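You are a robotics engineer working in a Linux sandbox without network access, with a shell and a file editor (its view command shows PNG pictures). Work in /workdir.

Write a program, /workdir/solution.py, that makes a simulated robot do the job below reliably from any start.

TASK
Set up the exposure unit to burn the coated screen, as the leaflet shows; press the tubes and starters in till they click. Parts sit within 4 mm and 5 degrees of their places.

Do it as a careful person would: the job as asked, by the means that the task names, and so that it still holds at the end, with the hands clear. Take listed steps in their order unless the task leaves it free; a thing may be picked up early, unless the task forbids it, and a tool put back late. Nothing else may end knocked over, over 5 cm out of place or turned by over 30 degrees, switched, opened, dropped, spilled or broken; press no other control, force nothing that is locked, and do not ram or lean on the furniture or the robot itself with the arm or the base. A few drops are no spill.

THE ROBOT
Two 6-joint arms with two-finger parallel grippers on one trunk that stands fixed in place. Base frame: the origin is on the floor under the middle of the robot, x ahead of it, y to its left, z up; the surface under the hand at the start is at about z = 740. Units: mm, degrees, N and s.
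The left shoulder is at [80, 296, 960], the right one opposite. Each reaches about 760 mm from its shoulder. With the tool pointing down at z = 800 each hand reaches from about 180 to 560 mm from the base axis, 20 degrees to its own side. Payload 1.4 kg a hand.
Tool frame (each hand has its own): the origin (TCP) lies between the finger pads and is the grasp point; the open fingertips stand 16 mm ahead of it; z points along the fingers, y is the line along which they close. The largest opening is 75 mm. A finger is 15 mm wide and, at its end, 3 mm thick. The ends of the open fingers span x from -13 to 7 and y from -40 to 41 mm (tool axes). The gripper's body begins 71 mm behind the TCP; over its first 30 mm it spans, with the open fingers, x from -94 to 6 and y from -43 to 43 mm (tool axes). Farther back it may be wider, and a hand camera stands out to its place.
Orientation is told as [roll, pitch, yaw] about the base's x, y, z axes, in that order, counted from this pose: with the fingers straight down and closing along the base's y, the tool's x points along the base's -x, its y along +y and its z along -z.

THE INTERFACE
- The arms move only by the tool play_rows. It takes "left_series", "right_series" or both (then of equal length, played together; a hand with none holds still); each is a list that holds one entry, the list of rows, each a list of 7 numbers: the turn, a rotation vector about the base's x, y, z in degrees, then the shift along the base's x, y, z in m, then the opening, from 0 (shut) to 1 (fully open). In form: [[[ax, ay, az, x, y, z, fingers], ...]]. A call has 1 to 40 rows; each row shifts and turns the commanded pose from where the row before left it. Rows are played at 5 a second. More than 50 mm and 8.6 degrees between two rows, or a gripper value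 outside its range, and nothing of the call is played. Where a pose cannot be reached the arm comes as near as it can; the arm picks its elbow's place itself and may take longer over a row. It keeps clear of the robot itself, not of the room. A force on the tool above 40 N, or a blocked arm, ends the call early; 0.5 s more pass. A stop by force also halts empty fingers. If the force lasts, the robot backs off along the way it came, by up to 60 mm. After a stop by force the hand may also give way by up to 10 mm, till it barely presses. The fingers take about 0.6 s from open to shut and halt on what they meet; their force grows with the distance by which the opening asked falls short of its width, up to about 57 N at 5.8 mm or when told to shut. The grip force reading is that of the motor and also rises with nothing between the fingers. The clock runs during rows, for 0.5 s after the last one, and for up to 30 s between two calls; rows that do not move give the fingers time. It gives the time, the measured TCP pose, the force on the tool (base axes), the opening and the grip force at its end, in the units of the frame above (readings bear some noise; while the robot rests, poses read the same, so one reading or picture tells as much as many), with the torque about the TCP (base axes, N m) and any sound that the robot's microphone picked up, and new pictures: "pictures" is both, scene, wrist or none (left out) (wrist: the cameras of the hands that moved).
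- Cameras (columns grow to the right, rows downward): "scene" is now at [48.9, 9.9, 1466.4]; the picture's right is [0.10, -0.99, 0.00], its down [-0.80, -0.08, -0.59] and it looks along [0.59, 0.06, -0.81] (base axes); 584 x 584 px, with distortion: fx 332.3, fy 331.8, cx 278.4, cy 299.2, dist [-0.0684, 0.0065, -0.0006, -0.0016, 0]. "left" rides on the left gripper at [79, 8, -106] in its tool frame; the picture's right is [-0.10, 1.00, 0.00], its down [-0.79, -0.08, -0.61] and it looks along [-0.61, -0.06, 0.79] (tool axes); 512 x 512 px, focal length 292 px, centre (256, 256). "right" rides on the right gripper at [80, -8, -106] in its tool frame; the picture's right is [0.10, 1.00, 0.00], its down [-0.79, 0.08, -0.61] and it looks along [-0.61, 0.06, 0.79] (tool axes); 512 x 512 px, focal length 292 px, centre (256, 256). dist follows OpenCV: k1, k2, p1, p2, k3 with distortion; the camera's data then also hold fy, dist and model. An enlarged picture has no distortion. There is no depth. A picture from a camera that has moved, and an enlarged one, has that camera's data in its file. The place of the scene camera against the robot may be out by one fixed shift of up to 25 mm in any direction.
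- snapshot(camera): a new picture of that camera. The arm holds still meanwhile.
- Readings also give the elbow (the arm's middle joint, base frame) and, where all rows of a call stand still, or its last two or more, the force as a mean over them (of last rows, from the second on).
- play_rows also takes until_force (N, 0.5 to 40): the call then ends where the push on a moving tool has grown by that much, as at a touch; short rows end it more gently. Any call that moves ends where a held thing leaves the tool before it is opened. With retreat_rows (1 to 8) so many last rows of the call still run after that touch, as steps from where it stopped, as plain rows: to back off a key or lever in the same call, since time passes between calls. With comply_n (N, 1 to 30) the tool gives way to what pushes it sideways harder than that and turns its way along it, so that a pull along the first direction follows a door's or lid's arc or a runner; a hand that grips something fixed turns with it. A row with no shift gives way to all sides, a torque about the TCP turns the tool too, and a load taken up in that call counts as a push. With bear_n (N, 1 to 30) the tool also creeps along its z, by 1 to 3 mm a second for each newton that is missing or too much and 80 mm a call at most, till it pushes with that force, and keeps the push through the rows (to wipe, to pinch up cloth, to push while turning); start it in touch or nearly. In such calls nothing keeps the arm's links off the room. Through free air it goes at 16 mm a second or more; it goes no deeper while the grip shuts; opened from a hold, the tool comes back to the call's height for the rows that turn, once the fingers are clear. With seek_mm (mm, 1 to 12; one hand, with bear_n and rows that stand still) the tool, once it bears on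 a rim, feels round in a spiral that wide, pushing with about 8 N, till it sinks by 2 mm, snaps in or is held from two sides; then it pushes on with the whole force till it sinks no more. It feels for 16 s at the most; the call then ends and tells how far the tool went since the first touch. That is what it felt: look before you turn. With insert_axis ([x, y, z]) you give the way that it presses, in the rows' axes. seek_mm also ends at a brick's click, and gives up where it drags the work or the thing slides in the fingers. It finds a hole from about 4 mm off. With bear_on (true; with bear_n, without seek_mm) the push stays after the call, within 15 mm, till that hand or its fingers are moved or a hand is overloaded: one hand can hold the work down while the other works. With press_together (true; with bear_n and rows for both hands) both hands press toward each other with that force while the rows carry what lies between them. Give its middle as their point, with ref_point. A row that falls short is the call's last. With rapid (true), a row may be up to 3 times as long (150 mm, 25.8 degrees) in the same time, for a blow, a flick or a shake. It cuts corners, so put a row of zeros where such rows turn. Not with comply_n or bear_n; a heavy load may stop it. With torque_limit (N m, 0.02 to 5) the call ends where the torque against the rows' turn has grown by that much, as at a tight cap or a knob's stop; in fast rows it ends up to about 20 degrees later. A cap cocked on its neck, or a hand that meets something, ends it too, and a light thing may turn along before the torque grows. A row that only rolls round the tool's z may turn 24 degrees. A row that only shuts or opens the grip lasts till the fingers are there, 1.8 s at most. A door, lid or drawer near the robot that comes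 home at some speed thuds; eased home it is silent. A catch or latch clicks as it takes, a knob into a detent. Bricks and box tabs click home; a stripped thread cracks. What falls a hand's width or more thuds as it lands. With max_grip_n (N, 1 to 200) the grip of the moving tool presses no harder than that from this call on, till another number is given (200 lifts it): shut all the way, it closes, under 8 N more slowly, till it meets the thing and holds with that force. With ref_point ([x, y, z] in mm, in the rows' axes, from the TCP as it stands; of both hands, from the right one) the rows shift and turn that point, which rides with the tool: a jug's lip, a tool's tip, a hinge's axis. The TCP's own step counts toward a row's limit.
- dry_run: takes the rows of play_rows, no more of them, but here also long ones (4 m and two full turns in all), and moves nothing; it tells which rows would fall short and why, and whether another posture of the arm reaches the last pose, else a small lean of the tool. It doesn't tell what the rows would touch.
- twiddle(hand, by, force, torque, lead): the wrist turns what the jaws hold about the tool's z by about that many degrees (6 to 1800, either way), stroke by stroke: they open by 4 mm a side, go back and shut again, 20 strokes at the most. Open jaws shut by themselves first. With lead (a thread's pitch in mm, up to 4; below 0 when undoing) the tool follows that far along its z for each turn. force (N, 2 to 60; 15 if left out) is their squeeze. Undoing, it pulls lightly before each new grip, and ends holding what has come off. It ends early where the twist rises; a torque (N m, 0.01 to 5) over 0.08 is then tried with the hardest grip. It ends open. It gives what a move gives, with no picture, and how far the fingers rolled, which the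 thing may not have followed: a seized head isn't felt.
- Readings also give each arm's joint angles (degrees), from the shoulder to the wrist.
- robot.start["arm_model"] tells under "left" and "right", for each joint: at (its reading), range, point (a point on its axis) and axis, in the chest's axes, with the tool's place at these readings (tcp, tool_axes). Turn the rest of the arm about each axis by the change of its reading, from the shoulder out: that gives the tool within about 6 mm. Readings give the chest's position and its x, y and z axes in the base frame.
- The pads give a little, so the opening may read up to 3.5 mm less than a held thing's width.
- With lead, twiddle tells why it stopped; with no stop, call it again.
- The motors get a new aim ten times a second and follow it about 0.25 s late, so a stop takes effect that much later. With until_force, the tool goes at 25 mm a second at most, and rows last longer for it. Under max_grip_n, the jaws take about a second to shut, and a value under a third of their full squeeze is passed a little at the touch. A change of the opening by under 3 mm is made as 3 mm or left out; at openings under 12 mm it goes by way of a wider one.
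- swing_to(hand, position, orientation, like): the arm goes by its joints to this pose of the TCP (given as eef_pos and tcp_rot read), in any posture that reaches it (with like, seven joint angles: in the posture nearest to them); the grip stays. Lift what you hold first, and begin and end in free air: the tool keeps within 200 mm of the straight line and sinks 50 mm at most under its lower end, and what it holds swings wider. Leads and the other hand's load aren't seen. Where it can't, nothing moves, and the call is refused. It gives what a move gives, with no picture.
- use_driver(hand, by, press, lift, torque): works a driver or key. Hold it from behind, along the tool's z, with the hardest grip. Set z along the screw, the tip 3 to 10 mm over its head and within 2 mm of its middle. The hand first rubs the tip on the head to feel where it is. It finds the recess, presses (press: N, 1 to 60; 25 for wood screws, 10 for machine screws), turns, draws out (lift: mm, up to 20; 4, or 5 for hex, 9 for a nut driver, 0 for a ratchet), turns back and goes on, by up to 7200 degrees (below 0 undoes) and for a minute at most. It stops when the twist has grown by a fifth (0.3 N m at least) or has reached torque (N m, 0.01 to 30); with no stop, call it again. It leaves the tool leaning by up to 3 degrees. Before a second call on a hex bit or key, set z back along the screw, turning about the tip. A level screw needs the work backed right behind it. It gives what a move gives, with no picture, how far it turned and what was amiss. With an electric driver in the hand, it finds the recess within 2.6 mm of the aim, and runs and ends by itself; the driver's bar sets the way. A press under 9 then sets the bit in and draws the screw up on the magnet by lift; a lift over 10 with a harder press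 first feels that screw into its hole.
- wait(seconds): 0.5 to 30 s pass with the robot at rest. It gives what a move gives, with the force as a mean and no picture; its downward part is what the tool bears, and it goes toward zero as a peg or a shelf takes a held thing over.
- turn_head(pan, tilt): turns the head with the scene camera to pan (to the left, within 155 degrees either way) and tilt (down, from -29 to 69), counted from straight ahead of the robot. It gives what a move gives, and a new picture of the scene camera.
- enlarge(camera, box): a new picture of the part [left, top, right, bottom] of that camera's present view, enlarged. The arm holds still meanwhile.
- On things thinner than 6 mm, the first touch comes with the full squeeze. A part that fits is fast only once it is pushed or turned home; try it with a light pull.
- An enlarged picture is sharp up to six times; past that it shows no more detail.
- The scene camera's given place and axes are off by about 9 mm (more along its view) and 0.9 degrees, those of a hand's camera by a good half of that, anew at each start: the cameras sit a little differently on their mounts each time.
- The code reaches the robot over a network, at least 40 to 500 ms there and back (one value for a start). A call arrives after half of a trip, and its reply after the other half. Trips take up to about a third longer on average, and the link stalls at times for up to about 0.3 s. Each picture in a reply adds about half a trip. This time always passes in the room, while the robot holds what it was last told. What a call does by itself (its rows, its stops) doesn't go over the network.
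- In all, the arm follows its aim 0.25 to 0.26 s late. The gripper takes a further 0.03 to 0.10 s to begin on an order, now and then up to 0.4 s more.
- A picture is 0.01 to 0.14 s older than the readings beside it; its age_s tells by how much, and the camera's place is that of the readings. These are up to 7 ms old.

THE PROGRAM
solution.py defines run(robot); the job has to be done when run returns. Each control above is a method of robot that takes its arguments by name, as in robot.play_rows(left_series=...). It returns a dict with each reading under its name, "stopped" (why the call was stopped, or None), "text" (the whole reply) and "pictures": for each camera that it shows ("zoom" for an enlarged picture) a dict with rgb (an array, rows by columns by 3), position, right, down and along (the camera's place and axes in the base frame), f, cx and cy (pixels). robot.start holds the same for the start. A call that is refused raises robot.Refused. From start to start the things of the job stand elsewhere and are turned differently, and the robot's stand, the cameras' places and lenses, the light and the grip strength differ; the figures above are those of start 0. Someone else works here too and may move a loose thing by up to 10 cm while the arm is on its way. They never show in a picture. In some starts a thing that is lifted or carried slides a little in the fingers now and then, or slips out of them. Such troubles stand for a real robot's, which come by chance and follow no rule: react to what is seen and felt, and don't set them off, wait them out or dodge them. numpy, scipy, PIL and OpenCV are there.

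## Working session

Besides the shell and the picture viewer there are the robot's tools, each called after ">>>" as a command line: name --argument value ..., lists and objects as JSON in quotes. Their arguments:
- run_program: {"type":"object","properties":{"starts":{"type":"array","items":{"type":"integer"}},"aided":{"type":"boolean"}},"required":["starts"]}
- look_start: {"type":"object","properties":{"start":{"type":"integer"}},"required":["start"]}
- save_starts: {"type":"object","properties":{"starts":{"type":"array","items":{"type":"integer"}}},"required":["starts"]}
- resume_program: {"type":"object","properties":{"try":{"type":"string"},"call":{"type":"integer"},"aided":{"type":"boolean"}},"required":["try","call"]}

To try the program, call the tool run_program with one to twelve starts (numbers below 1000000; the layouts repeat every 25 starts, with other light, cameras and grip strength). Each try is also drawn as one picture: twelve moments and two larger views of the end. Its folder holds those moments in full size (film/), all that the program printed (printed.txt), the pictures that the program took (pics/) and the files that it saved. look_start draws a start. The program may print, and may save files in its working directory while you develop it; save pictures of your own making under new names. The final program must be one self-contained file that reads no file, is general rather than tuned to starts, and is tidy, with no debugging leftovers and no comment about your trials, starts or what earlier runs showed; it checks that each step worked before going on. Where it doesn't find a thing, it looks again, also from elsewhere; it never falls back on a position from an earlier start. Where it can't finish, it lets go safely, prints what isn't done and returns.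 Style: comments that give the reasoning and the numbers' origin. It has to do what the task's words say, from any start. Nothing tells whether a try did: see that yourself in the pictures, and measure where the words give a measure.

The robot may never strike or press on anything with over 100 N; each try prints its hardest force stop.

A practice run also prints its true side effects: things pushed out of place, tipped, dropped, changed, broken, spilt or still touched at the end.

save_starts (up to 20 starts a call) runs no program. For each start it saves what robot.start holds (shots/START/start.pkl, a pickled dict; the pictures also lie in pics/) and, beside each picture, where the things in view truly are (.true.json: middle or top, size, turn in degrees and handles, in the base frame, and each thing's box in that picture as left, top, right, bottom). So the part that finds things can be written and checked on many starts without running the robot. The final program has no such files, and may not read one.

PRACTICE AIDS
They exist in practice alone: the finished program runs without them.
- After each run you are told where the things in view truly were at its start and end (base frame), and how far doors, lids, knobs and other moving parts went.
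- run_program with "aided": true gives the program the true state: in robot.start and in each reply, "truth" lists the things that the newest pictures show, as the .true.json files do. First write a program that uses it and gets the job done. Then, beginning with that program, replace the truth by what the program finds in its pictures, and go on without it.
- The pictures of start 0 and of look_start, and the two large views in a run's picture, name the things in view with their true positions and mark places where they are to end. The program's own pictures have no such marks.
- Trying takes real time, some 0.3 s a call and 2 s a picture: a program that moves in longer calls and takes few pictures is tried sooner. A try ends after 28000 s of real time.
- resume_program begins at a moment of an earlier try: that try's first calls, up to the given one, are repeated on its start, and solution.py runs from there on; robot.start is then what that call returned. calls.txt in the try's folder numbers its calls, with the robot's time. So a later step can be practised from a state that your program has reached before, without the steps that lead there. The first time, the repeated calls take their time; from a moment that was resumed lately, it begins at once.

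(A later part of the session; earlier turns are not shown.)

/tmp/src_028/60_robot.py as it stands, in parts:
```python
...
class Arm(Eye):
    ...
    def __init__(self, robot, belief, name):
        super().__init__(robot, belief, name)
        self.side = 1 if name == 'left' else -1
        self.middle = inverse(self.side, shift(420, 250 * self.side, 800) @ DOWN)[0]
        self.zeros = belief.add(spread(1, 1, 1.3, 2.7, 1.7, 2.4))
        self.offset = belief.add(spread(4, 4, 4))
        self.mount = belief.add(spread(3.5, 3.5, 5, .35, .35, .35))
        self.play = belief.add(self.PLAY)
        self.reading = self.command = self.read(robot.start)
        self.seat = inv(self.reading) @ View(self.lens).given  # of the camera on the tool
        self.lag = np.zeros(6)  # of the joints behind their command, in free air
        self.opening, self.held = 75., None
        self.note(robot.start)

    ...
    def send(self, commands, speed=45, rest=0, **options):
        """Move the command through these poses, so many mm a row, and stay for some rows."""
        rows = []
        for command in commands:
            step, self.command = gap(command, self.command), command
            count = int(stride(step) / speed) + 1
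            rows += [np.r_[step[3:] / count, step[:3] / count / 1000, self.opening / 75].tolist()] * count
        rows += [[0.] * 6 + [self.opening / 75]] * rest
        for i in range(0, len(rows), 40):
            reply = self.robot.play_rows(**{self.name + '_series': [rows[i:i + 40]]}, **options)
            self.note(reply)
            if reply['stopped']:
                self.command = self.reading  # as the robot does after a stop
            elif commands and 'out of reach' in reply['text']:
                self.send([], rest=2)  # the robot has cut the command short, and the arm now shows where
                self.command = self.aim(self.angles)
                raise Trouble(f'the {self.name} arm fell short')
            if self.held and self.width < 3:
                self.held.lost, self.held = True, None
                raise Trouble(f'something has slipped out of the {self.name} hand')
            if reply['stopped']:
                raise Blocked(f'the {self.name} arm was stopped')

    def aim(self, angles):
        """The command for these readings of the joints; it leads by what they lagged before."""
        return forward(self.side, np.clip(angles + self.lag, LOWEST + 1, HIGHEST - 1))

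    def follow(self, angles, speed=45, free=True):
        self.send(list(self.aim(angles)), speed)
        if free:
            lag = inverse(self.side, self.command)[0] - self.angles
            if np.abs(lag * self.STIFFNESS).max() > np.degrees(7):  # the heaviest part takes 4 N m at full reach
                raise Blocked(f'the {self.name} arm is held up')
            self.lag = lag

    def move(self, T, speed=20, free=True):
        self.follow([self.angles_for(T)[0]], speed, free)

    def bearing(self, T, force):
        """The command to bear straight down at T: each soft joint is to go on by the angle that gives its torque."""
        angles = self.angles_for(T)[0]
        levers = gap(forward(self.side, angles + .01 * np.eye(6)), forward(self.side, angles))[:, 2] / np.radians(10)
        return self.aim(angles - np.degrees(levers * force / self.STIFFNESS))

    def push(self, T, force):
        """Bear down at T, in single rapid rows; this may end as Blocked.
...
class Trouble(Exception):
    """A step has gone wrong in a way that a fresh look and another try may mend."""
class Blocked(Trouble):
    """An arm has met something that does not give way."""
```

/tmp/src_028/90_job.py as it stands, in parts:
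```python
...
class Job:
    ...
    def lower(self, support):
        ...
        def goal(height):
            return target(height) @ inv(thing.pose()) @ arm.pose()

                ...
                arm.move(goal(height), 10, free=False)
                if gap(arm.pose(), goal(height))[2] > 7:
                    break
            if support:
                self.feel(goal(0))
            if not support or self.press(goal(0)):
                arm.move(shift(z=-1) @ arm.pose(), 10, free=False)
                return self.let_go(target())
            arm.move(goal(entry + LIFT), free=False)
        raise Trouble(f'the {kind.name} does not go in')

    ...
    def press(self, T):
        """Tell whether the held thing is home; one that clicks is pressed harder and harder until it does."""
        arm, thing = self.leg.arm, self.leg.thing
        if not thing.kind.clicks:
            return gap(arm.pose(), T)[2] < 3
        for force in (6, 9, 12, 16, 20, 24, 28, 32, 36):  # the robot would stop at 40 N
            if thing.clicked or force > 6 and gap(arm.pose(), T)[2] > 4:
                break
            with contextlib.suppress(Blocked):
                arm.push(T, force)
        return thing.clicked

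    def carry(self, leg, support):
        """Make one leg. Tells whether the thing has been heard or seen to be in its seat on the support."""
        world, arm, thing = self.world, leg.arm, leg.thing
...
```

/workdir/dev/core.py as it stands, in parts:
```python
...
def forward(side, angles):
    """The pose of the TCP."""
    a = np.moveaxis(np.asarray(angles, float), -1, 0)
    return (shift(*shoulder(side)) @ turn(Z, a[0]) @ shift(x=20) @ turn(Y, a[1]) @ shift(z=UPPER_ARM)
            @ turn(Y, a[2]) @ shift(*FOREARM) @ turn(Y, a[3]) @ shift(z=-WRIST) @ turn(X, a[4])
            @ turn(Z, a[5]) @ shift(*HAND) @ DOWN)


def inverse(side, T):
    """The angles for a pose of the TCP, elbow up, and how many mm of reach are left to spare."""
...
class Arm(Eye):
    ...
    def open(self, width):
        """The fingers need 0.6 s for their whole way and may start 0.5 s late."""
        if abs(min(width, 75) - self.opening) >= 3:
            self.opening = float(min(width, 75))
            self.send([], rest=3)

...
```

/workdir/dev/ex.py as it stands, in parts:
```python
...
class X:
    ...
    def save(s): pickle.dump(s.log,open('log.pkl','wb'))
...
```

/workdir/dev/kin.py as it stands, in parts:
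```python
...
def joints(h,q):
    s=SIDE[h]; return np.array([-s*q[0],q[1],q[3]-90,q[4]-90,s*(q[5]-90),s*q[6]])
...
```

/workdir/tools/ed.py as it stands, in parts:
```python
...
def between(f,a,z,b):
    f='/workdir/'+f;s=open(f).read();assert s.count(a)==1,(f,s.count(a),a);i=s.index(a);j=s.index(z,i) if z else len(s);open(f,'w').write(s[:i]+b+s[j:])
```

>>> resume_program --try "029_start6" --call 316

```text
start 6: the program ran to its end; ended at 476 s after 5 calls; force stops 0; side effects: none; picture: runs/031_start6/film.png
truly, at the start (base frame, mm): exposure case middle [491.0, -12.0, 772.0], turned -16.0 degrees; glass plate middle [584.0, 362.0, 764.0], turned -140.0 degrees; film positive middle [551.0, -278.0, 755.0], turned -89.0 degrees; coated screen middle [338.0, 356.0, 759.0], turned -6.0 degrees; pressure pad middle [619.0, -445.0, 772.0], turned -60.0 degrees; steel weight middle [405.0, 250.0, 767.0], turned -144.0 degrees; steel weight middle [341.0, 220.0, 767.0], turned 31.0 degrees; lamp tube middle [342.0, -389.0, 757.0], turned 177.0 degrees; lamp starter middle [519.0, -148.0, 750.0], turned 39.0 degrees; lamp tube middle [379.0, -290.0, 761.0], turned -89.0 degrees; lamp starter middle [278.0, -482.0, 750.0], turned 157.0 degrees; lamp tube middle [505.0, -484.0, 757.0], turned -105.0 degrees; lamp starter middle [452.0, -260.0, 759.0], turned -134.0 degrees; lamp board middle [473.0, -354.0, 750.0], turned -89.0 degrees; glass board middle [470.0, 335.0, 744.0], turned -90.0 degrees; folded teal t-shirt middle [505.0, -729.0, 792.0], turned -90.0 degrees
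truly, at the end (base frame, mm): exposure case middle [426.0, -17.0, 772.0], turned -9.0 degrees; glass plate middle [584.0, 362.0, 764.0], turned -140.0 degrees; film positive middle [551.0, -278.0, 755.0], turned -89.0 degrees; coated screen middle [338.0, 356.0, 759.0], turned -6.0 degrees; pressure pad middle [618.0, -445.0, 772.0], turned -60.0 degrees; steel weight middle [405.0, 250.0, 767.0], turned -144.0 degrees; steel weight middle [341.0, 220.0, 767.0], turned 31.0 degrees; lamp tube middle [396.0, -56.0, 768.0], turned 171.0 degrees; lamp starter middle [519.0, -148.0, 750.0], turned 39.0 degrees; lamp tube middle [403.0, -12.0, 768.0], turned 171.0 degrees; lamp starter middle [504.0, -28.0, 770.0], turned -43.0 degrees; lamp tube middle [410.0, 32.0, 768.0], turned 171.0 degrees; lamp starter middle [496.0, -73.0, 770.0], turned -161.0 degrees; lamp board middle [472.0, -354.0, 750.0], turned -89.0 degrees; exposure leaflet middle [813.0, -89.0, 873.0], turned -97.0 degrees
t: 471.6
left_eef_pos: [299.2, 388.9, 1204.0]
left_tcp_rot: [-0.1, -45.5, 20.3]
left_force: [-0.7, -1.0, 1.0]
left_ft_torque: [0.0, 0.03, 0.02]
left_width: 75.0
left_grasp_force: 0.0
left_joint angles: [-20.6, -15.7, 0.0, 70.7, 79.5, 89.6, -0.2]
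left_elbow: [11.9, 282.0, 1214.0]
right_eef_pos: [507.4, -147.3, 802.5]
right_tcp_rot: [-0.9, -0.4, -51.5]
right_force: [-2.7, -0.8, 0.1]
right_ft_torque: [-0.01, 0.03, 0.02]
right_width: 30.0
right_grasp_force: 0.1
right_joint angles: [14.3, 58.8, 0.0, 57.2, 64.7, 90.7, 65.8]
right_elbow: [297.9, -239.0, 1096.9]
right joints allow a turn about the tool's z of: [50.0, -190.0]
chest position: [0.1, 0.1, 960.2]
chest axes: [[1.0, 0.0, 0.0], [0.0, 1.0, 0.0], [0.0, 0.0, 1.0]]
head pan, tilt: [-2.9, 58.1]
stops so far: 1
   472.8 [507.4, -147.3, 802.5] [-0.9, -0.4, -51.5] [-2.0, 0.6, 1.1] [14.3, 58.8, 0.0, 57.2, 64.7, 90.7, 65.8] None ["right joints allow a turn about the tool's z of: [50.0, -190.0]", 'stops so far: 1']
every row is in reach
   473.6 [507.1, -147.0, 802.4] [-1.0, -0.4, -51.4] [-1.2, 0.6, -0.7] [14.3, 58.8, 0.0, 57.3, 64.7, 90.8, 65.8] None ['stops so far: 1']
   474.4 [507.2, -146.9, 802.4] [-1.0, -0.4, -51.5] [-0.2, 0.4, -0.9] [14.3, 58.8, 0.0, 57.3, 64.6, 90.8, 65.8] None ['stops so far: 1']
   475.6 [507.2, -146.9, 802.4] [-1.0, -0.4, -51.5] [-0.4, -0.4, 0.0] [14.3, 58.8, 0.0, 57.3, 64.6, 90.8, 65.8] None ["right joints allow a turn about the tool's z of: [50.0, -190.0]", 'stops so far: 1']
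```

```bash
cd /workdir && sed -n 276,290p runs/029_start6/calls.txt | tr '\n' ';'; cat > solution.py <<'E'
import sys
sys.path.insert(0,'/workdir/dev')
from dbg import *
def run(robot):
    def show(r,n=''):
        print(n,r['t'],r['right_eef_pos'],r['right_tcp_rot'],r['right_force'],r['right_width'],r.get('stopped'),[l for l in r['text'].splitlines() if not l.startswith(('t:','left_','right','chest','head'))])
    show(robot.start)
    r=robot.play_rows(right_series=[[[0,0,0,0,0,0,robot.start['right_width']/75*(robot.start['right_width']>25)]]*3]);show(r)
E
```

```text
276 419.9 s enlarge;277 420.8 s play_rows;278 421.6 s play_rows;279 422.4 s play_rows;280 424.5 s play_rows;281 425.5 s play_rows;282 426.3 s play_rows;283 426.3 s enlarge;284 431.8 s play_rows;285 431.9 s snapshot;286 433.0 s play_rows;287 433.1 s snapshot;288 434.3 s play_rows;289 435.2 s play_rows;290 436.0 s play_rows;
```

>>> resume_program --try "029_start6" --call 308

```text
start 6: the program ran to its end; ended at 453 s after 1 calls; force stops 0; side effects: uv starter is still touched; picture: runs/032_start6/film.png
truly, at the start (base frame, mm): exposure case middle [491.0, -12.0, 772.0], turned -16.0 degrees; glass plate middle [584.0, 362.0, 764.0], turned -140.0 degrees; film positive middle [551.0, -278.0, 755.0], turned -89.0 degrees; coated screen middle [338.0, 356.0, 759.0], turned -6.0 degrees; pressure pad middle [619.0, -445.0, 772.0], turned -60.0 degrees; steel weight middle [405.0, 250.0, 767.0], turned -144.0 degrees; steel weight middle [341.0, 220.0, 767.0], turned 31.0 degrees; lamp tube middle [342.0, -389.0, 757.0], turned 177.0 degrees; lamp starter middle [519.0, -148.0, 750.0], turned 39.0 degrees; lamp tube middle [379.0, -290.0, 761.0], turned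 -89.0 degrees; lamp starter middle [278.0, -482.0, 750.0], turned 157.0 degrees; lamp tube middle [505.0, -484.0, 757.0], turned -105.0 degrees; lamp starter middle [452.0, -260.0, 759.0], turned -134.0 degrees; lamp board middle [473.0, -354.0, 750.0], turned -89.0 degrees; glass board middle [470.0, 335.0, 744.0], turned -90.0 degrees; folded teal t-shirt middle [505.0, -729.0, 792.0], turned -90.0 degrees
truly, at the end (base frame, mm): exposure case middle [426.0, -17.0, 772.0], turned -9.0 degrees; glass plate middle [584.0, 362.0, 764.0], turned -140.0 degrees; film positive middle [551.0, -278.0, 755.0], turned -89.0 degrees; coated screen middle [338.0, 356.0, 759.0], turned -6.0 degrees; pressure pad middle [618.0, -445.0, 772.0], turned -60.0 degrees; steel weight middle [405.0, 250.0, 767.0], turned -144.0 degrees; steel weight middle [341.0, 220.0, 767.0], turned 31.0 degrees; lamp tube middle [396.0, -56.0, 768.0], turned 171.0 degrees; lamp starter middle [519.0, -148.0, 750.0], turned 39.0 degrees; lamp tube middle [403.0, -12.0, 768.0], turned 171.0 degrees; lamp starter middle [504.0, -28.0, 770.0], turned -42.0 degrees; lamp tube middle [410.0, 32.0, 768.0], turned 171.0 degrees; lamp starter middle [496.0, -73.0, 770.0], turned -161.0 degrees; exposure leaflet middle [813.0, -89.0, 873.0], turned -97.0 degrees; lamp board middle [472.0, -354.0, 750.0], turned -89.0 degrees; glass board middle [470.0, 335.0, 744.0], turned -90.0 degrees
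 452.1 [500.0, -25.1, 785.7] [-0.6, -23.8, -9.3] [-4.1, -2.9, 3.5] 20.0 None ['stops so far: 1']
 453.2 [499.9, -25.1, 785.7] [-0.5, -23.8, -9.3] [-3.9, -3.3, 3.1] 20.0 None ['stops so far: 1']
```

```bash
cd /workdir && cat > solution.py <<'E'
import sys
sys.path.insert(0,'/workdir/dev')
from dbg import *
def run(robot):
    print(robot.start['text'][:1200].replace('\n',' | '))
    def show(r,n=''):
        print(n,r['t'],r['right_eef_pos'],r['right_tcp_rot'],r['right_force'],r['right_width'],r.get('stopped'),[l for l in r['text'].splitlines() if not l.startswith(('t:','left_','right','chest','head'))])
    r=robot.play_rows(right_series=[[[0,0,0,0,0,0,0]]*3]);show(r)
E
```

```text
(no output)
```

>>> resume_program --try "029_start6" --call 307

```text
start 6: the program ran to its end; ended at 452 s after 1 calls; force stops 0; side effects: uv starter is still touched; picture: runs/033_start6/film.png
truly, at the start (base frame, mm): exposure case middle [491.0, -12.0, 772.0], turned -16.0 degrees; glass plate middle [584.0, 362.0, 764.0], turned -140.0 degrees; film positive middle [551.0, -278.0, 755.0], turned -89.0 degrees; coated screen middle [338.0, 356.0, 759.0], turned -6.0 degrees; pressure pad middle [619.0, -445.0, 772.0], turned -60.0 degrees; steel weight middle [405.0, 250.0, 767.0], turned -144.0 degrees; steel weight middle [341.0, 220.0, 767.0], turned 31.0 degrees; lamp tube middle [342.0, -389.0, 757.0], turned 177.0 degrees; lamp starter middle [519.0, -148.0, 750.0], turned 39.0 degrees; lamp tube middle [379.0, -290.0, 761.0], turned -89.0 degrees; lamp starter middle [278.0, -482.0, 750.0], turned 157.0 degrees; lamp tube middle [505.0, -484.0, 757.0], turned -105.0 degrees; lamp starter middle [452.0, -260.0, 759.0], turned -134.0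 degrees; lamp board middle [473.0, -354.0, 750.0], turned -89.0 degrees; glass board middle [470.0, 335.0, 744.0], turned -90.0 degrees; folded teal t-shirt middle [505.0, -729.0, 792.0], turned -90.0 degrees
truly, at the end (base frame, mm): exposure case middle [426.0, -17.0, 772.0], turned -9.0 degrees; glass plate middle [584.0, 362.0, 764.0], turned -140.0 degrees; film positive middle [551.0, -278.0, 755.0], turned -89.0 degrees; coated screen middle [338.0, 356.0, 759.0], turned -6.0 degrees; pressure pad middle [618.0, -445.0, 772.0], turned -60.0 degrees; steel weight middle [405.0, 250.0, 767.0], turned -144.0 degrees; steel weight middle [341.0, 220.0, 767.0], turned 31.0 degrees; lamp tube middle [396.0, -56.0, 768.0], turned 171.0 degrees; lamp starter middle [519.0, -148.0, 750.0], turned 39.0 degrees; lamp tube middle [403.0, -12.0, 768.0], turned 171.0 degrees; lamp starter middle [504.0, -28.0, 770.0], turned -44.0 degrees; lamp tube middle [410.0, 32.0, 768.0], turned 171.0 degrees; lamp starter middle [496.0, -73.0, 770.0], turned -161.0 degrees; exposure leaflet middle [813.0, -89.0, 873.0], turned -97.0 degrees; lamp board middle [472.0, -354.0, 750.0], turned -89.0 degrees; glass board middle [470.0, 335.0, 744.0], turned -90.0 degrees
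t: 450.7 | left_eef_pos: [299.2, 388.9, 1204.0] | left_tcp_rot: [-0.1, -45.5, 20.3] | left_force: [-0.8, -1.0, 0.9] | left_ft_torque: [0.0, 0.03, 0.02] | left_width: 75.0 | left_grasp_force: 0.0 | left_joint angles: [-20.6, -15.7, 0.0, 70.7, 79.5, 89.6, -0.2] | left_elbow: [11.9, 282.0, 1214.0] | right_eef_pos: [500.6, -26.5, 785.4] | right_tcp_rot: [0.7, -24.9, -11.8] | right_force: [-1.0, -1.2, 3.2] | right_ft_torque: [0.19, -0.19, 0.01] | right_width: 19.8 | right_grasp_force: 32.6 | right_joint angles: [34.1, 54.9, 0.0, 69.0, 37.8, 107.1, 43.0] | right_elbow: [254.9, -168.0, 1111.9] | right joints allow a turn about the tool's z of: [70.0, -160.0] | chest position: [0.0, 0.1, 960.2] | chest axes: [[1.0, 0.0, 0.0001], [0.0, 1.0, 0.0], [-0.0001, 0.0, 1.0]] | head pan, tilt: [-2.9, 58.1] | stops so far: 1 | stopped in row 1 (right hand): the arm was blocked; the commanded pose is now the measured one
 451.9 [500.6, -26.5, 785.4] [0.7, -24.8, -11.8] [-0.8, 0.5, 4.3] 19.8 None ['stops so far: 1']
```

```bash
cd /workdir && cat > solution.py <<'E'
import sys
sys.path.insert(0,'/workdir/dev')
from dbg import *
def run(robot):
    def show(r,n=''):
        print(n,r['t'],r['right_eef_pos'],r['right_tcp_rot'],r['right_force'],r['right_width'],r.get('stopped'),[l for l in r['text'].splitlines() if not l.startswith(('t:','left_','right','chest','head','stops'))]);return r
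    P=lambda rows:robot.play_rows(right_series=[rows])
    show(P([[0,0,0,0,0,0,.41]]*3),'open')
    show(P([[0,0,0,0,0,0.025,.41]]*2),'up50')
    r=show(P([[0,0,0,0,0,0.025,.41]]*2),'up100')
    p=np.array(r['right_eef_pos'])
    for d in ([0,0,0],[0,0,40],[-60,0,40],[0,0,0]):
        show(robot.swing_to(hand='right',position=(p+d).tolist(),orientation=r['right_tcp_rot'],like=r['right_joint angles']),'swing %s'%(p+d))
    show(P([[0,0,0,0,0,0.02,.41]]*2),'up40')
    show(P([[0,0,0,-.03,0,0,.41]]*2),'-60')
    show(P([[0,0,0,.03,0,-.02,.41]]*2),'back')
E
```

```text
(no output)
```

>>> resume_program --try "029_start6" --call 307

```text
start 6: the program ran to its end; ended at 461 s after 10 calls; force stops 0; side effects: none; picture: runs/034_start6/film.png
truly, at the start (base frame, mm): exposure case middle [491.0, -12.0, 772.0], turned -16.0 degrees; glass plate middle [584.0, 362.0, 764.0], turned -140.0 degrees; film positive middle [551.0, -278.0, 755.0], turned -89.0 degrees; coated screen middle [338.0, 356.0, 759.0], turned -6.0 degrees; pressure pad middle [619.0, -445.0, 772.0], turned -60.0 degrees; steel weight middle [405.0, 250.0, 767.0], turned -144.0 degrees; steel weight middle [341.0, 220.0, 767.0], turned 31.0 degrees; lamp tube middle [342.0, -389.0, 757.0], turned 177.0 degrees; lamp starter middle [519.0, -148.0, 750.0], turned 39.0 degrees; lamp tube middle [379.0, -290.0, 761.0], turned -89.0 degrees; lamp starter middle [278.0, -482.0, 750.0], turned 157.0 degrees; lamp tube middle [505.0, -484.0, 757.0], turned -105.0 degrees; lamp starter middle [452.0, -260.0, 759.0], turned -134.0 degrees; lamp board middle [473.0, -354.0, 750.0], turned -89.0 degrees; glass board middle [470.0, 335.0, 744.0], turned -90.0 degrees; folded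 teal t-shirt middle [505.0, -729.0, 792.0], turned -90.0 degrees
truly, at the end (base frame, mm): exposure case middle [426.0, -17.0, 772.0], turned -9.0 degrees; glass plate middle [584.0, 362.0, 764.0], turned -140.0 degrees; film positive middle [551.0, -278.0, 755.0], turned -89.0 degrees; coated screen middle [338.0, 356.0, 759.0], turned -6.0 degrees; pressure pad middle [618.0, -445.0, 772.0], turned -60.0 degrees; steel weight middle [405.0, 250.0, 767.0], turned -144.0 degrees; steel weight middle [341.0, 220.0, 767.0], turned 31.0 degrees; lamp tube middle [396.0, -56.0, 768.0], turned 170.0 degrees; lamp starter middle [519.0, -148.0, 750.0], turned 39.0 degrees; lamp tube middle [403.0, -12.0, 768.0], turned 171.0 degrees; lamp starter middle [504.0, -28.0, 770.0], turned -44.0 degrees; lamp tube middle [410.0, 32.0, 768.0], turned 171.0 degrees; lamp starter middle [496.0, -73.0, 770.0], turned -161.0 degrees; exposure leaflet middle [813.0, -89.0, 873.0], turned -97.0 degrees; lamp board middle [472.0, -354.0, 750.0], turned -89.0 degrees; glass board middle [470.0, 335.0, 744.0], turned -90.0 degrees
open 452.1 [499.7, -26.6, 784.0] [0.5, -24.6, -11.8] [0.0, 0.0, 1.2] 30.8 None []
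up50 453.0 [491.3, -31.1, 816.4] [-0.7, -22.6, -11.3] [0.3, 0.2, -2.3] 30.8 None []
up100 454.0 [491.8, -31.0, 867.9] [-1.0, -22.4, -11.1] [-1.2, -0.4, -1.6] 30.8 None []
swing [491.8 -31.  867.9] 454.8 [492.0, -31.4, 867.0] [-0.9, -22.4, -11.1] [-5.6, -4.2, -0.1] 30.8 None []
swing [491.8 -31.  907.9] 455.7 [490.7, -30.5, 906.2] [-1.0, -22.3, -10.9] [-8.5, -6.3, -2.2] 30.8 None []
swing [431.8 -31.  907.9] 456.8 [432.0, -30.3, 906.9] [-0.9, -22.2, -10.9] [5.6, 3.6, 1.3] 30.8 None []
swing [491.8 -31.  867.9] 457.7 [490.6, -31.9, 867.7] [-1.1, -22.5, -11.1] [0.4, 1.6, 0.5] 30.8 None []
up40 458.7 [490.3, -33.5, 902.1] [-1.4, -22.4, -11.0] [-0.3, 0.1, -1.1] 30.8 None []
-60 459.7 [431.3, -32.6, 903.9] [-0.9, -22.2, -10.8] [6.1, 4.1, 2.2] 30.8 None []
back 460.6 [490.5, -32.1, 867.2] [-1.0, -22.7, -11.1] [-7.8, -5.6, -1.8] 30.8 None []
```

```bash
cd /workdir && cat > /tmp/lagf.py <<'E'
import re,glob,numpy as np
for f in sorted(glob.glob('/workdir/runs/02[78]*/log.txt'))+['/workdir/runs/030_start6/log.txt']:
    D={'l':[],'r':[]}
    for l in open(f):
        m=re.match(r'\s+([lr]) c(\d+) t\d+ at \[(.*?)\] lag \[(.*?)\] \[(.*?)\] sp(\S+) F \[(.*?)\] w (\S+)(.*)',l)
        if not m or 'stopped' in m.group(9): continue
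        v=lambda k:np.array(m.group(k).split(),float)
        p,lag,F=v(3),v(5),v(7);s=1 if m.group(1)=='l' else -1
        w=p-(60,300*s,960);yaw=np.arctan2(w[1],w[0]);ax=np.array([-np.sin(yaw),np.cos(yaw),0])
        t=np.cross(w/1000,F)
        if np.abs(lag).max()<15 or np.abs(lag[5])<5: D[m.group(1)].append((int(m.group(2)),lag[0],lag[1],t[2],t@ax))
    for a,d in D.items():
        d=np.array(d);d=d[np.abs(d[:,1])<8]
        if len(d)<20: continue
        r=d[:,1:3]+np.degrees(d[:,3:5]/80)
        print(f.split('/')[-2],a,len(d),'lag sd',d[:,1:3].std(0).round(2),'res med',np.median(r,0).round(2),'p5/95',np.percentile(r,[5,95],axis=0).T.round(1).tolist(),'max',np.abs(r).max(0).round(1))
E
python /tmp/lagf.py
```

```text
027_start12 l 311 lag sd [0.47 1.56] res med [-0.17 -0.4 ] p5/95 [[-1.2, 0.7], [-2.0, 0.9]] max [1.8 4.3]
027_start12 r 247 lag sd [0.26 0.79] res med [-0.07 -0.26] p5/95 [[-0.7, 0.6], [-1.4, 0.9]] max [1.4 2.4]
027_start13 l 176 lag sd [0.21 1.28] res med [ 0.02 -0.24] p5/95 [[-0.5, 0.5], [-1.3, 0.6]] max [1.6 2. ]
027_start13 r 255 lag sd [0.21 1.03] res med [-0.02  0.42] p5/95 [[-0.5, 0.5], [-0.5, 1.5]] max [1.1 8.9]
027_start3 l 250 lag sd [0.41 2.8 ] res med [-0.01  0.29] p5/95 [[-0.6, 0.4], [-1.9, 1.3]] max [ 1.9 29.6]
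027_start3 r 190 lag sd [0.18 0.72] res med [-0.04  0.13] p5/95 [[-0.6, 0.4], [-0.8, 1.1]] max [1.1 2.1]
027_start7 l 109 lag sd [0.26 0.64] res med [-0.08  0.23] p5/95 [[-0.7, 0.5], [-0.6, 1.4]] max [1.2 1.9]
027_start7 r 442 lag sd [0.27 1.47] res med [0.15 0.18] p5/95 [[-0.3, 0.8], [-1.2, 1.4]] max [1.5 5.9]
028_start29 r 80 lag sd [0.18 1.42] res med [ 0.05 -0.13] p5/95 [[-0.3, 0.4], [-1.0, 0.6]] max [0.7 2.2]
028_start30 r 585 lag sd [0.41 3.09] res med [-0.01 -0.63] p5/95 [[-0.5, 0.9], [-2.1, 1.0]] max [1.9 3.3]
028_start38 r 185 lag sd [0.25 3.13] res med [-0.03  0.46] p5/95 [[-0.5, 0.4], [-0.8, 2.7]] max [ 1.2 12.9]
030_start6 l 187 lag sd [0.17 1.66] res med [0.   0.13] p5/95 [[-0.5, 0.5], [-0.8, 1.3]] max [1.  2.2]
030_start6 r 331 lag sd [0.65 1.74] res med [-0.19 -0.2 ] p5/95 [[-1.0, 0.5], [-1.4, 0.7]] max [ 2.8 21. ]
```

```bash
cd /workdir && cat > /tmp/lagf.py <<'E'
import re,glob,numpy as np
for f in sorted(glob.glob('/workdir/runs/02[57]*/log.txt'))+['/workdir/runs/030_start6/log.txt']:
    D=[];ctx=[]
    for l in open(f):
        p=l.split()
        if p and p[0]=='>>': ctx.append(p[1])
        if p and p[0] in('<<','!!') and ctx: ctx.pop()
        m=re.match(r'\s+([lr]) c(\d+) t\d+ at \[(.*?)\] lag .* F \[(.*?)\] w (\S+)(.*)',l)
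        if not m or (ctx and ctx[-1] in('press','feel','drag')): continue
        v=lambda k:np.array(m.group(k).split(),float)
        p,F=v(3),v(4);s=1 if m.group(1)=='l' else -1
        w=p-(60,300*s,960);yaw=np.arctan2(w[1],w[0]);ax=np.array([-np.sin(yaw),np.cos(yaw),0])
        t=np.cross(w/1000,F);D.append((round(max(abs(t[2]),abs(t@ax)),1),int(m.group(2)),ctx[-1] if ctx else '',F.tolist()))
    D.sort(reverse=True);print(f.split('/')[-2],[(float(a),b,c) for a,b,c,_ in D[:5]],np.percentile([d[0] for d in D],[50,95,99]))
E
python /tmp/lagf.py
```

```text
025_start11 [(4.1, 78, 'empty_hand'), (3.6, 601, 'lift'), (3.5, 609, 'lower'), (3.4, 822, 'lower'), (3.1, 600, 'lift')] [0.5   1.8   2.706]
025_start12 [(4.6, 440, 'empty_hand'), (4.0, 463, 'empty_hand'), (4.0, 413, 'empty_hand'), (3.8, 301, 'lower'), (3.7, 408, 'lift')] [0.6   2.145 3.789]
025_start13 [(4.2, 357, 'lift'), (3.3, 337, 'lower'), (2.8, 336, 'lower'), (2.4, 359, 'lower'), (2.3, 356, 'lift')] [0.5   1.5   2.321]
025_start14 [(3.7, 419, 'lower'), (3.7, 415, 'lower'), (3.1, 624, 'lower'), (2.9, 413, 'lower'), (2.8, 236, 'lower')] [0.6   1.9   2.726]
025_start3 [(6.1, 146, 'inspect'), (3.0, 147, 'inspect'), (2.9, 237, 'lower'), (2.6, 148, 'inspect'), (1.9, 236, 'lower')] [0.6   1.6   2.942]
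025_start7 [(4.4, 540, 'lower'), (3.8, 836, 'empty_hand'), (3.8, 376, 'lower'), (3.6, 833, 'empty_hand'), (3.6, 545, 'lower')] [0.6   2.3   3.326]
027_start12 [(3.4, 425, 'lift'), (3.3, 429, 'lower'), (2.8, 430, 'lower'), (2.6, 402, 'lift'), (2.5, 411, 'lower')] [0.6 1.8 2.4]
027_start13 [(3.2, 388, 'lift'), (2.5, 437, 'lower'), (2.4, 416, 'lift'), (2.1, 535, 'lower'), (2.1, 297, 'lower')] [0.5 1.5 2.1]
027_start3 [(2.5, 381, 'lower'), (2.4, 303, 'lower'), (2.3, 540, 'lower'), (2.3, 294, 'lower'), (2.3, 153, 'lower')] [0.55 1.6  2.3 ]
027_start7 [(3.6, 646, 'lift'), (3.4, 645, 'lift'), (3.2, 482, 'lower'), (2.7, 437, 'lift'), (2.6, 595, 'lower')] [0.55  1.8   2.474]
030_start6 [(3.5, 467, 'lower'), (3.3, 471, 'lower'), (2.8, 468, 'lower'), (2.6, 431, 'lower'), (2.5, 527, 'lower')] [0.5   1.6   2.438]
```

```bash
cd /workdir && cat > /tmp/e.py <<'E'
import sys;sys.path.insert(0,"/workdir/tools");from ed import *
f='src/60_robot.py'
sub(f,"""        self.lag = np.zeros(6)  # of the joints behind their command, in free air
""","""        self.lag = np.zeros(6)  # of the joints behind their command, in free air
        self.adrift = False  # whether the robot has changed the command, which is then known only roughly
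""")
between(f,"            if reply['stopped']:\n                self.command = self.reading","    def aim(self","""            short = commands and 'out of reach' in reply['text']
            if reply['stopped'] or short:  # a stop sets the command to what is read just then, which a load shifts by 20 mm
                self.command, self.adrift = self.reading, True
            if self.held and self.width < 3:
                self.held.lost, self.held = True, None
                raise Trouble(f'something has slipped out of the {self.name} hand')
            if reply['stopped'] or short:
                raise Blocked(f'the {self.name} arm ' + ('was stopped' if reply['stopped'] else 'fell short'))

""")
between(f,"    def follow(self","    def move(self",'''    def levers(self, angles):
        """How the TCP shifts with each joint, in m per radian."""
        return gap(forward(self.side, angles + .01 * np.eye(6)), forward(self.side, angles))[:, :3] / np.radians(10)

    def follow(self, angles, speed=45, free=True):
        """Go through these readings of the joints. Where that ends in free air, the lag is measured anew."""
        self.send(list(self.aim(angles)), speed)
        if not free:
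            return
        if np.abs(self.levers(self.angles) @ self.force).max() > 7:  # friction and the heaviest part read as 4.5 N m
            raise Blocked(f'the {self.name} arm is held up')
        if self.adrift:  # the arm itself shows best where its command is
            self.send([], rest=1)
            self.command, self.adrift = self.aim(self.angles), False
            self.send([self.aim(angles[-1])], speed)
        self.lag = inverse(self.side, self.command)[0] - self.angles

''')
sub(f,"""        levers = gap(forward(self.side, angles + .01 * np.eye(6)), forward(self.side, angles))[:, 2] / np.radians(10)
        return self.aim(angles - np.degrees(levers * force / self.STIFFNESS))
""","""        return self.aim(angles - np.degrees(self.levers(angles)[:, 2] * force / self.STIFFNESS))
""")
f='src/90_job.py'
sub(f,"""                arm.push(T, force)
        return thing.clicked
""","""                arm.push(T, force)
        with contextlib.suppress(Blocked):
            arm.push(T, 0)
        return thing.clicked
""")
sub(f,"arm.move(goal(entry + LIFT), free=False)\n        raise","arm.move(goal(entry + LIFT))\n        raise")
E
python /tmp/e.py; ls runs/028_start29/ov runs/028_start30/ov | tr '\n' ' '; python tools/mont.py v/a.png 3 .8 runs/028_start29/ov/0{26,29,30}.jpg runs/028_start30/ov/026.jpg runs/028_start38/ov/026.jpg; grep -n "DROPPED\|find " runs/028_start29/log.txt | sed -n 9,30p | cut -c1-220
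```

```text
runs/028_start29/ov: 001.jpg 002.jpg 003.jpg 004.jpg 005.jpg 006.jpg 007.jpg 008.jpg 009.jpg 010.jpg 011.jpg 012.jpg 013.jpg 014.jpg 015.jpg 016.jpg 017.jpg 018.jpg 019.jpg 020.jpg 021.jpg 022.jpg 023.jpg 024.jpg 025.jpg 026.jpg 027.jpg 028.jpg 029.jpg 030.jpg 031.jpg 032.jpg 033.jpg 034.jpg 035.jpg 036.jpg 037.jpg 038.jpg  runs/028_start30/ov: 001.jpg 002.jpg 003.jpg 004.jpg 005.jpg 006.jpg 007.jpg 008.jpg 009.jpg 010.jpg 011.jpg 012.jpg 013.jpg 014.jpg 015.jpg 016.jpg 017.jpg 018.jpg 019.jpg 020.jpg 021.jpg 022.jpg 023.jpg 024.jpg 025.jpg 026.jpg 027.jpg 028.jpg 029.jpg 030.jpg 031.jpg 032.jpg 033.jpg 034.jpg 035.jpg 036.jpg 037.jpg 038.jpg 039.jpg 040.jpg 041.jpg 042.jpg 043.jpg 044.jpg 045.jpg 046.jpg 047.jpg 048.jpg 049.jpg 050.jpg 051.jpg 052.jpg 053.jpg 054.jpg 055.jpg 056.jpg 057.jpg 058.jpg 059.jpg 060.jpg 061.jpg 062.jpg 063.jpg 064.jpg 065.jpg 066.jpg 067.jpg 068.jpg 069.jpg 070.jpg 071.jpg 072.jpg 073.jpg 074.jpg 075.jpg 076.jpg 077.jpg 078.jpg 079.jpg 080.jpg 081.jpg 082.jpg 083.jpg 084.jpg 085.jpg 086.jpg 087.jpg 088.jpg 089.jpg 090.jpg 091.jpg 092.jpg 093.jpg 094.jpg 095.jpg 096.jpg 097.jpg 098.jpg 099.jpg 100.jpg 17:  find scene weight 1 [array([474., 234., 769.]), array([347., 335., 770.])] [0.94, 0.9, 0.43, 0.34, 0.56, 0.28, 0.46, 0.92, 0.92]
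186:DROPPED tube ([388.0, 41.0, 759.0], None)
213:  find scene tube 1 [None] [0.0, 0.31, 0.0, 0.21, 0.13]
214:  find scene tube 2 [None] [0.0, 0.0, 0.38, 0.32, 0.28]
215:  find scene tube 3 [array([380., 163., 773.])] [0.0, 0.0, 0.28, 0.65, 0.56, 0.0, 0.26, 0.33, 0.0, 0.14, 0.0, 0.4, 0.71]
224:  find scene tube 1 [array([461., 124., 755.])] [0.96, 0.94, 0.35, 0.15, 0.1, 0.94]
```

View /workdir/v/a.png

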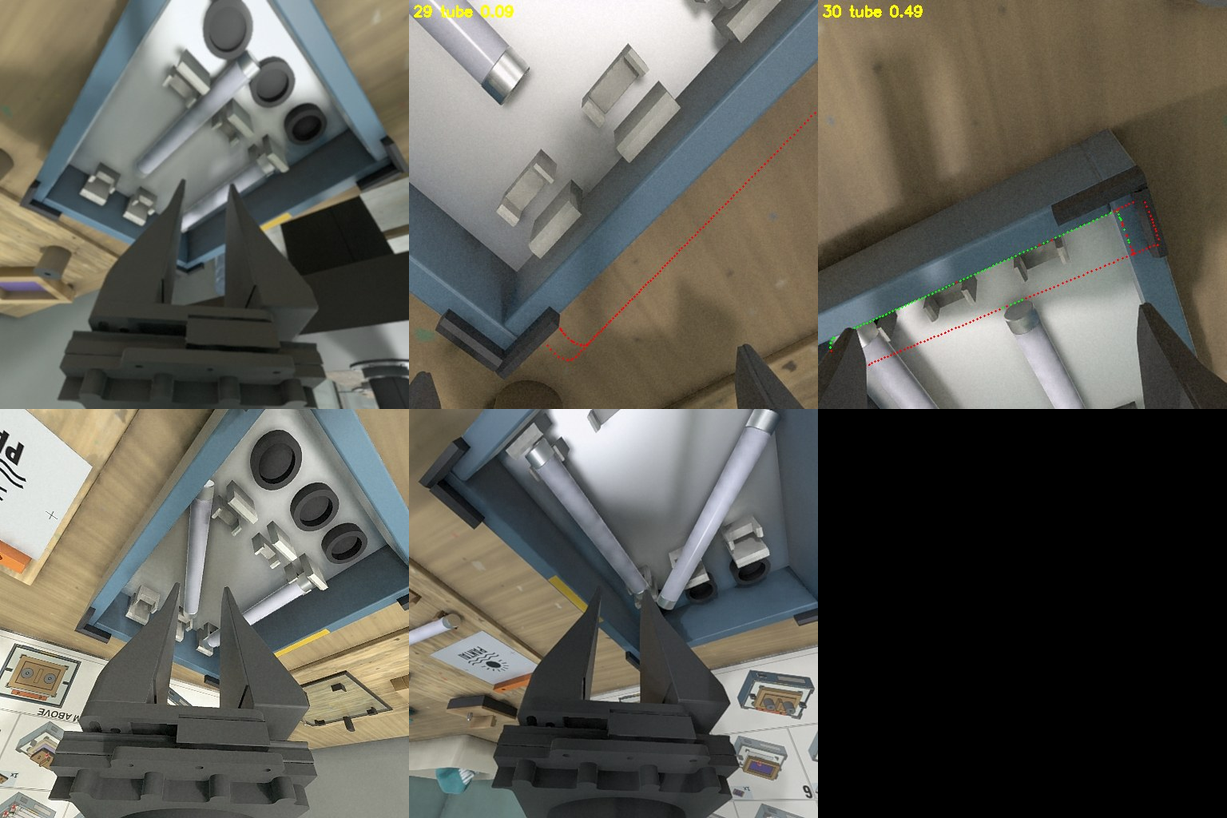

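```bash
cd /workdir && sed -n 186,240p runs/028_start29/log.txt | grep -v "^    [lr] \|miss" | cut -c1-190; python - <<'E'
from PIL import Image
ims=[Image.open(f'runs/028_start29/ov/{n:03d}.jpg').crop((300,200,1140,650)) for n in (28,31)]
W=Image.new('RGB',(840,900))
for i,m in enumerate(ims): W.paste(m,(0,i*450))
W.save('v/a.png')
E
```

```text
DROPPED tube ([388.0, 41.0, 759.0], None)
  pic 26 dropped
!! lower Trouble('something has slipped out of the right hand') 
!! carry Trouble('something has slipped out of the right hand') 
!! advance Trouble('something has slipped out of the right hand') 
>> empty_hand c108 03:52:23
>> let_go . c109 03:52:25
<< let_go None
<< empty_hand None
>> inspect case c112 03:52:30
  look27 left case True sc [0.82] n 1323 innov [-0.9 -2.4  0.4 -0.   0.1 -0. ] moved [-0.1 -0.2  0.   0.   0.  -0. ]
<< inspect None
>> inspect tube c115 03:52:44
<< inspect None
>> advance 1 c115 03:52:44
>> overviews c115 03:52:44
<< overviews .
  find scene tube 1 [None] [0.0, 0.31, 0.0, 0.21, 0.13]
  find scene tube 2 [None] [0.0, 0.0, 0.38, 0.32, 0.28]
  find scene tube 3 [array([380., 163., 773.])] [0.0, 0.0, 0.28, 0.65, 0.56, 0.0, 0.26, 0.33, 0.0, 0.14, 0.0, 0.4, 0.71]
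  survey picture 28
>> inspect tube c126 03:53:20
  look29 left tube False sc [0.08, 0.09] n 121 innov [-34.    4.5  17.7  -1.3   5.4   2.2] moved [0. 0. 0. 0. 0. 0.]
  look30 left tube False sc [0.49, 0.37] n 175 innov [-16.  -12.3  28.    0.2  -1.   -1.8] moved [0. 0. 0. 0. 0. 0.]
<< inspect None
  find scene tube 1 [array([461., 124., 755.])] [0.96, 0.94, 0.35, 0.15, 0.1, 0.94]
  survey picture 31
>> inspect tube c141 03:53:56
  look32 left tube False sc [0.12, 0.48] n 54 innov [-27.4  -6.5  11.   -1.4  -0.2  -2.6] moved [0. 0. 0. 0. 0. 0.]
  look33 left tube True sc [0.94] n 90 innov [-14.5  -2.9  -0.1  -0.6   0.1  -0.2] moved [-12.9  -2.3   0.8  -0.6  -0.1  -0.2]
<< inspect None
>> carry Leg(right 3.9 last=True lean 0) case c145 03:54:11
>> grip Leg(right 3.9 last=True lean 0) c145 03:54:11
  look34 right tube True sc [0.87] n 239 innov [-1.1  1.2 -0.5  0.1  0.1  0.1] moved [-0.4  0.5 -0.4  0.1  0.   0. ]
       displacement 0.8
  look35 right tube True sc [0.86] n 244 innov [0.2 1.4 0.3 0.1 0.3 0.3] moved [ 0.2  0.3 -0.   0.2  0.1  0.1]
```

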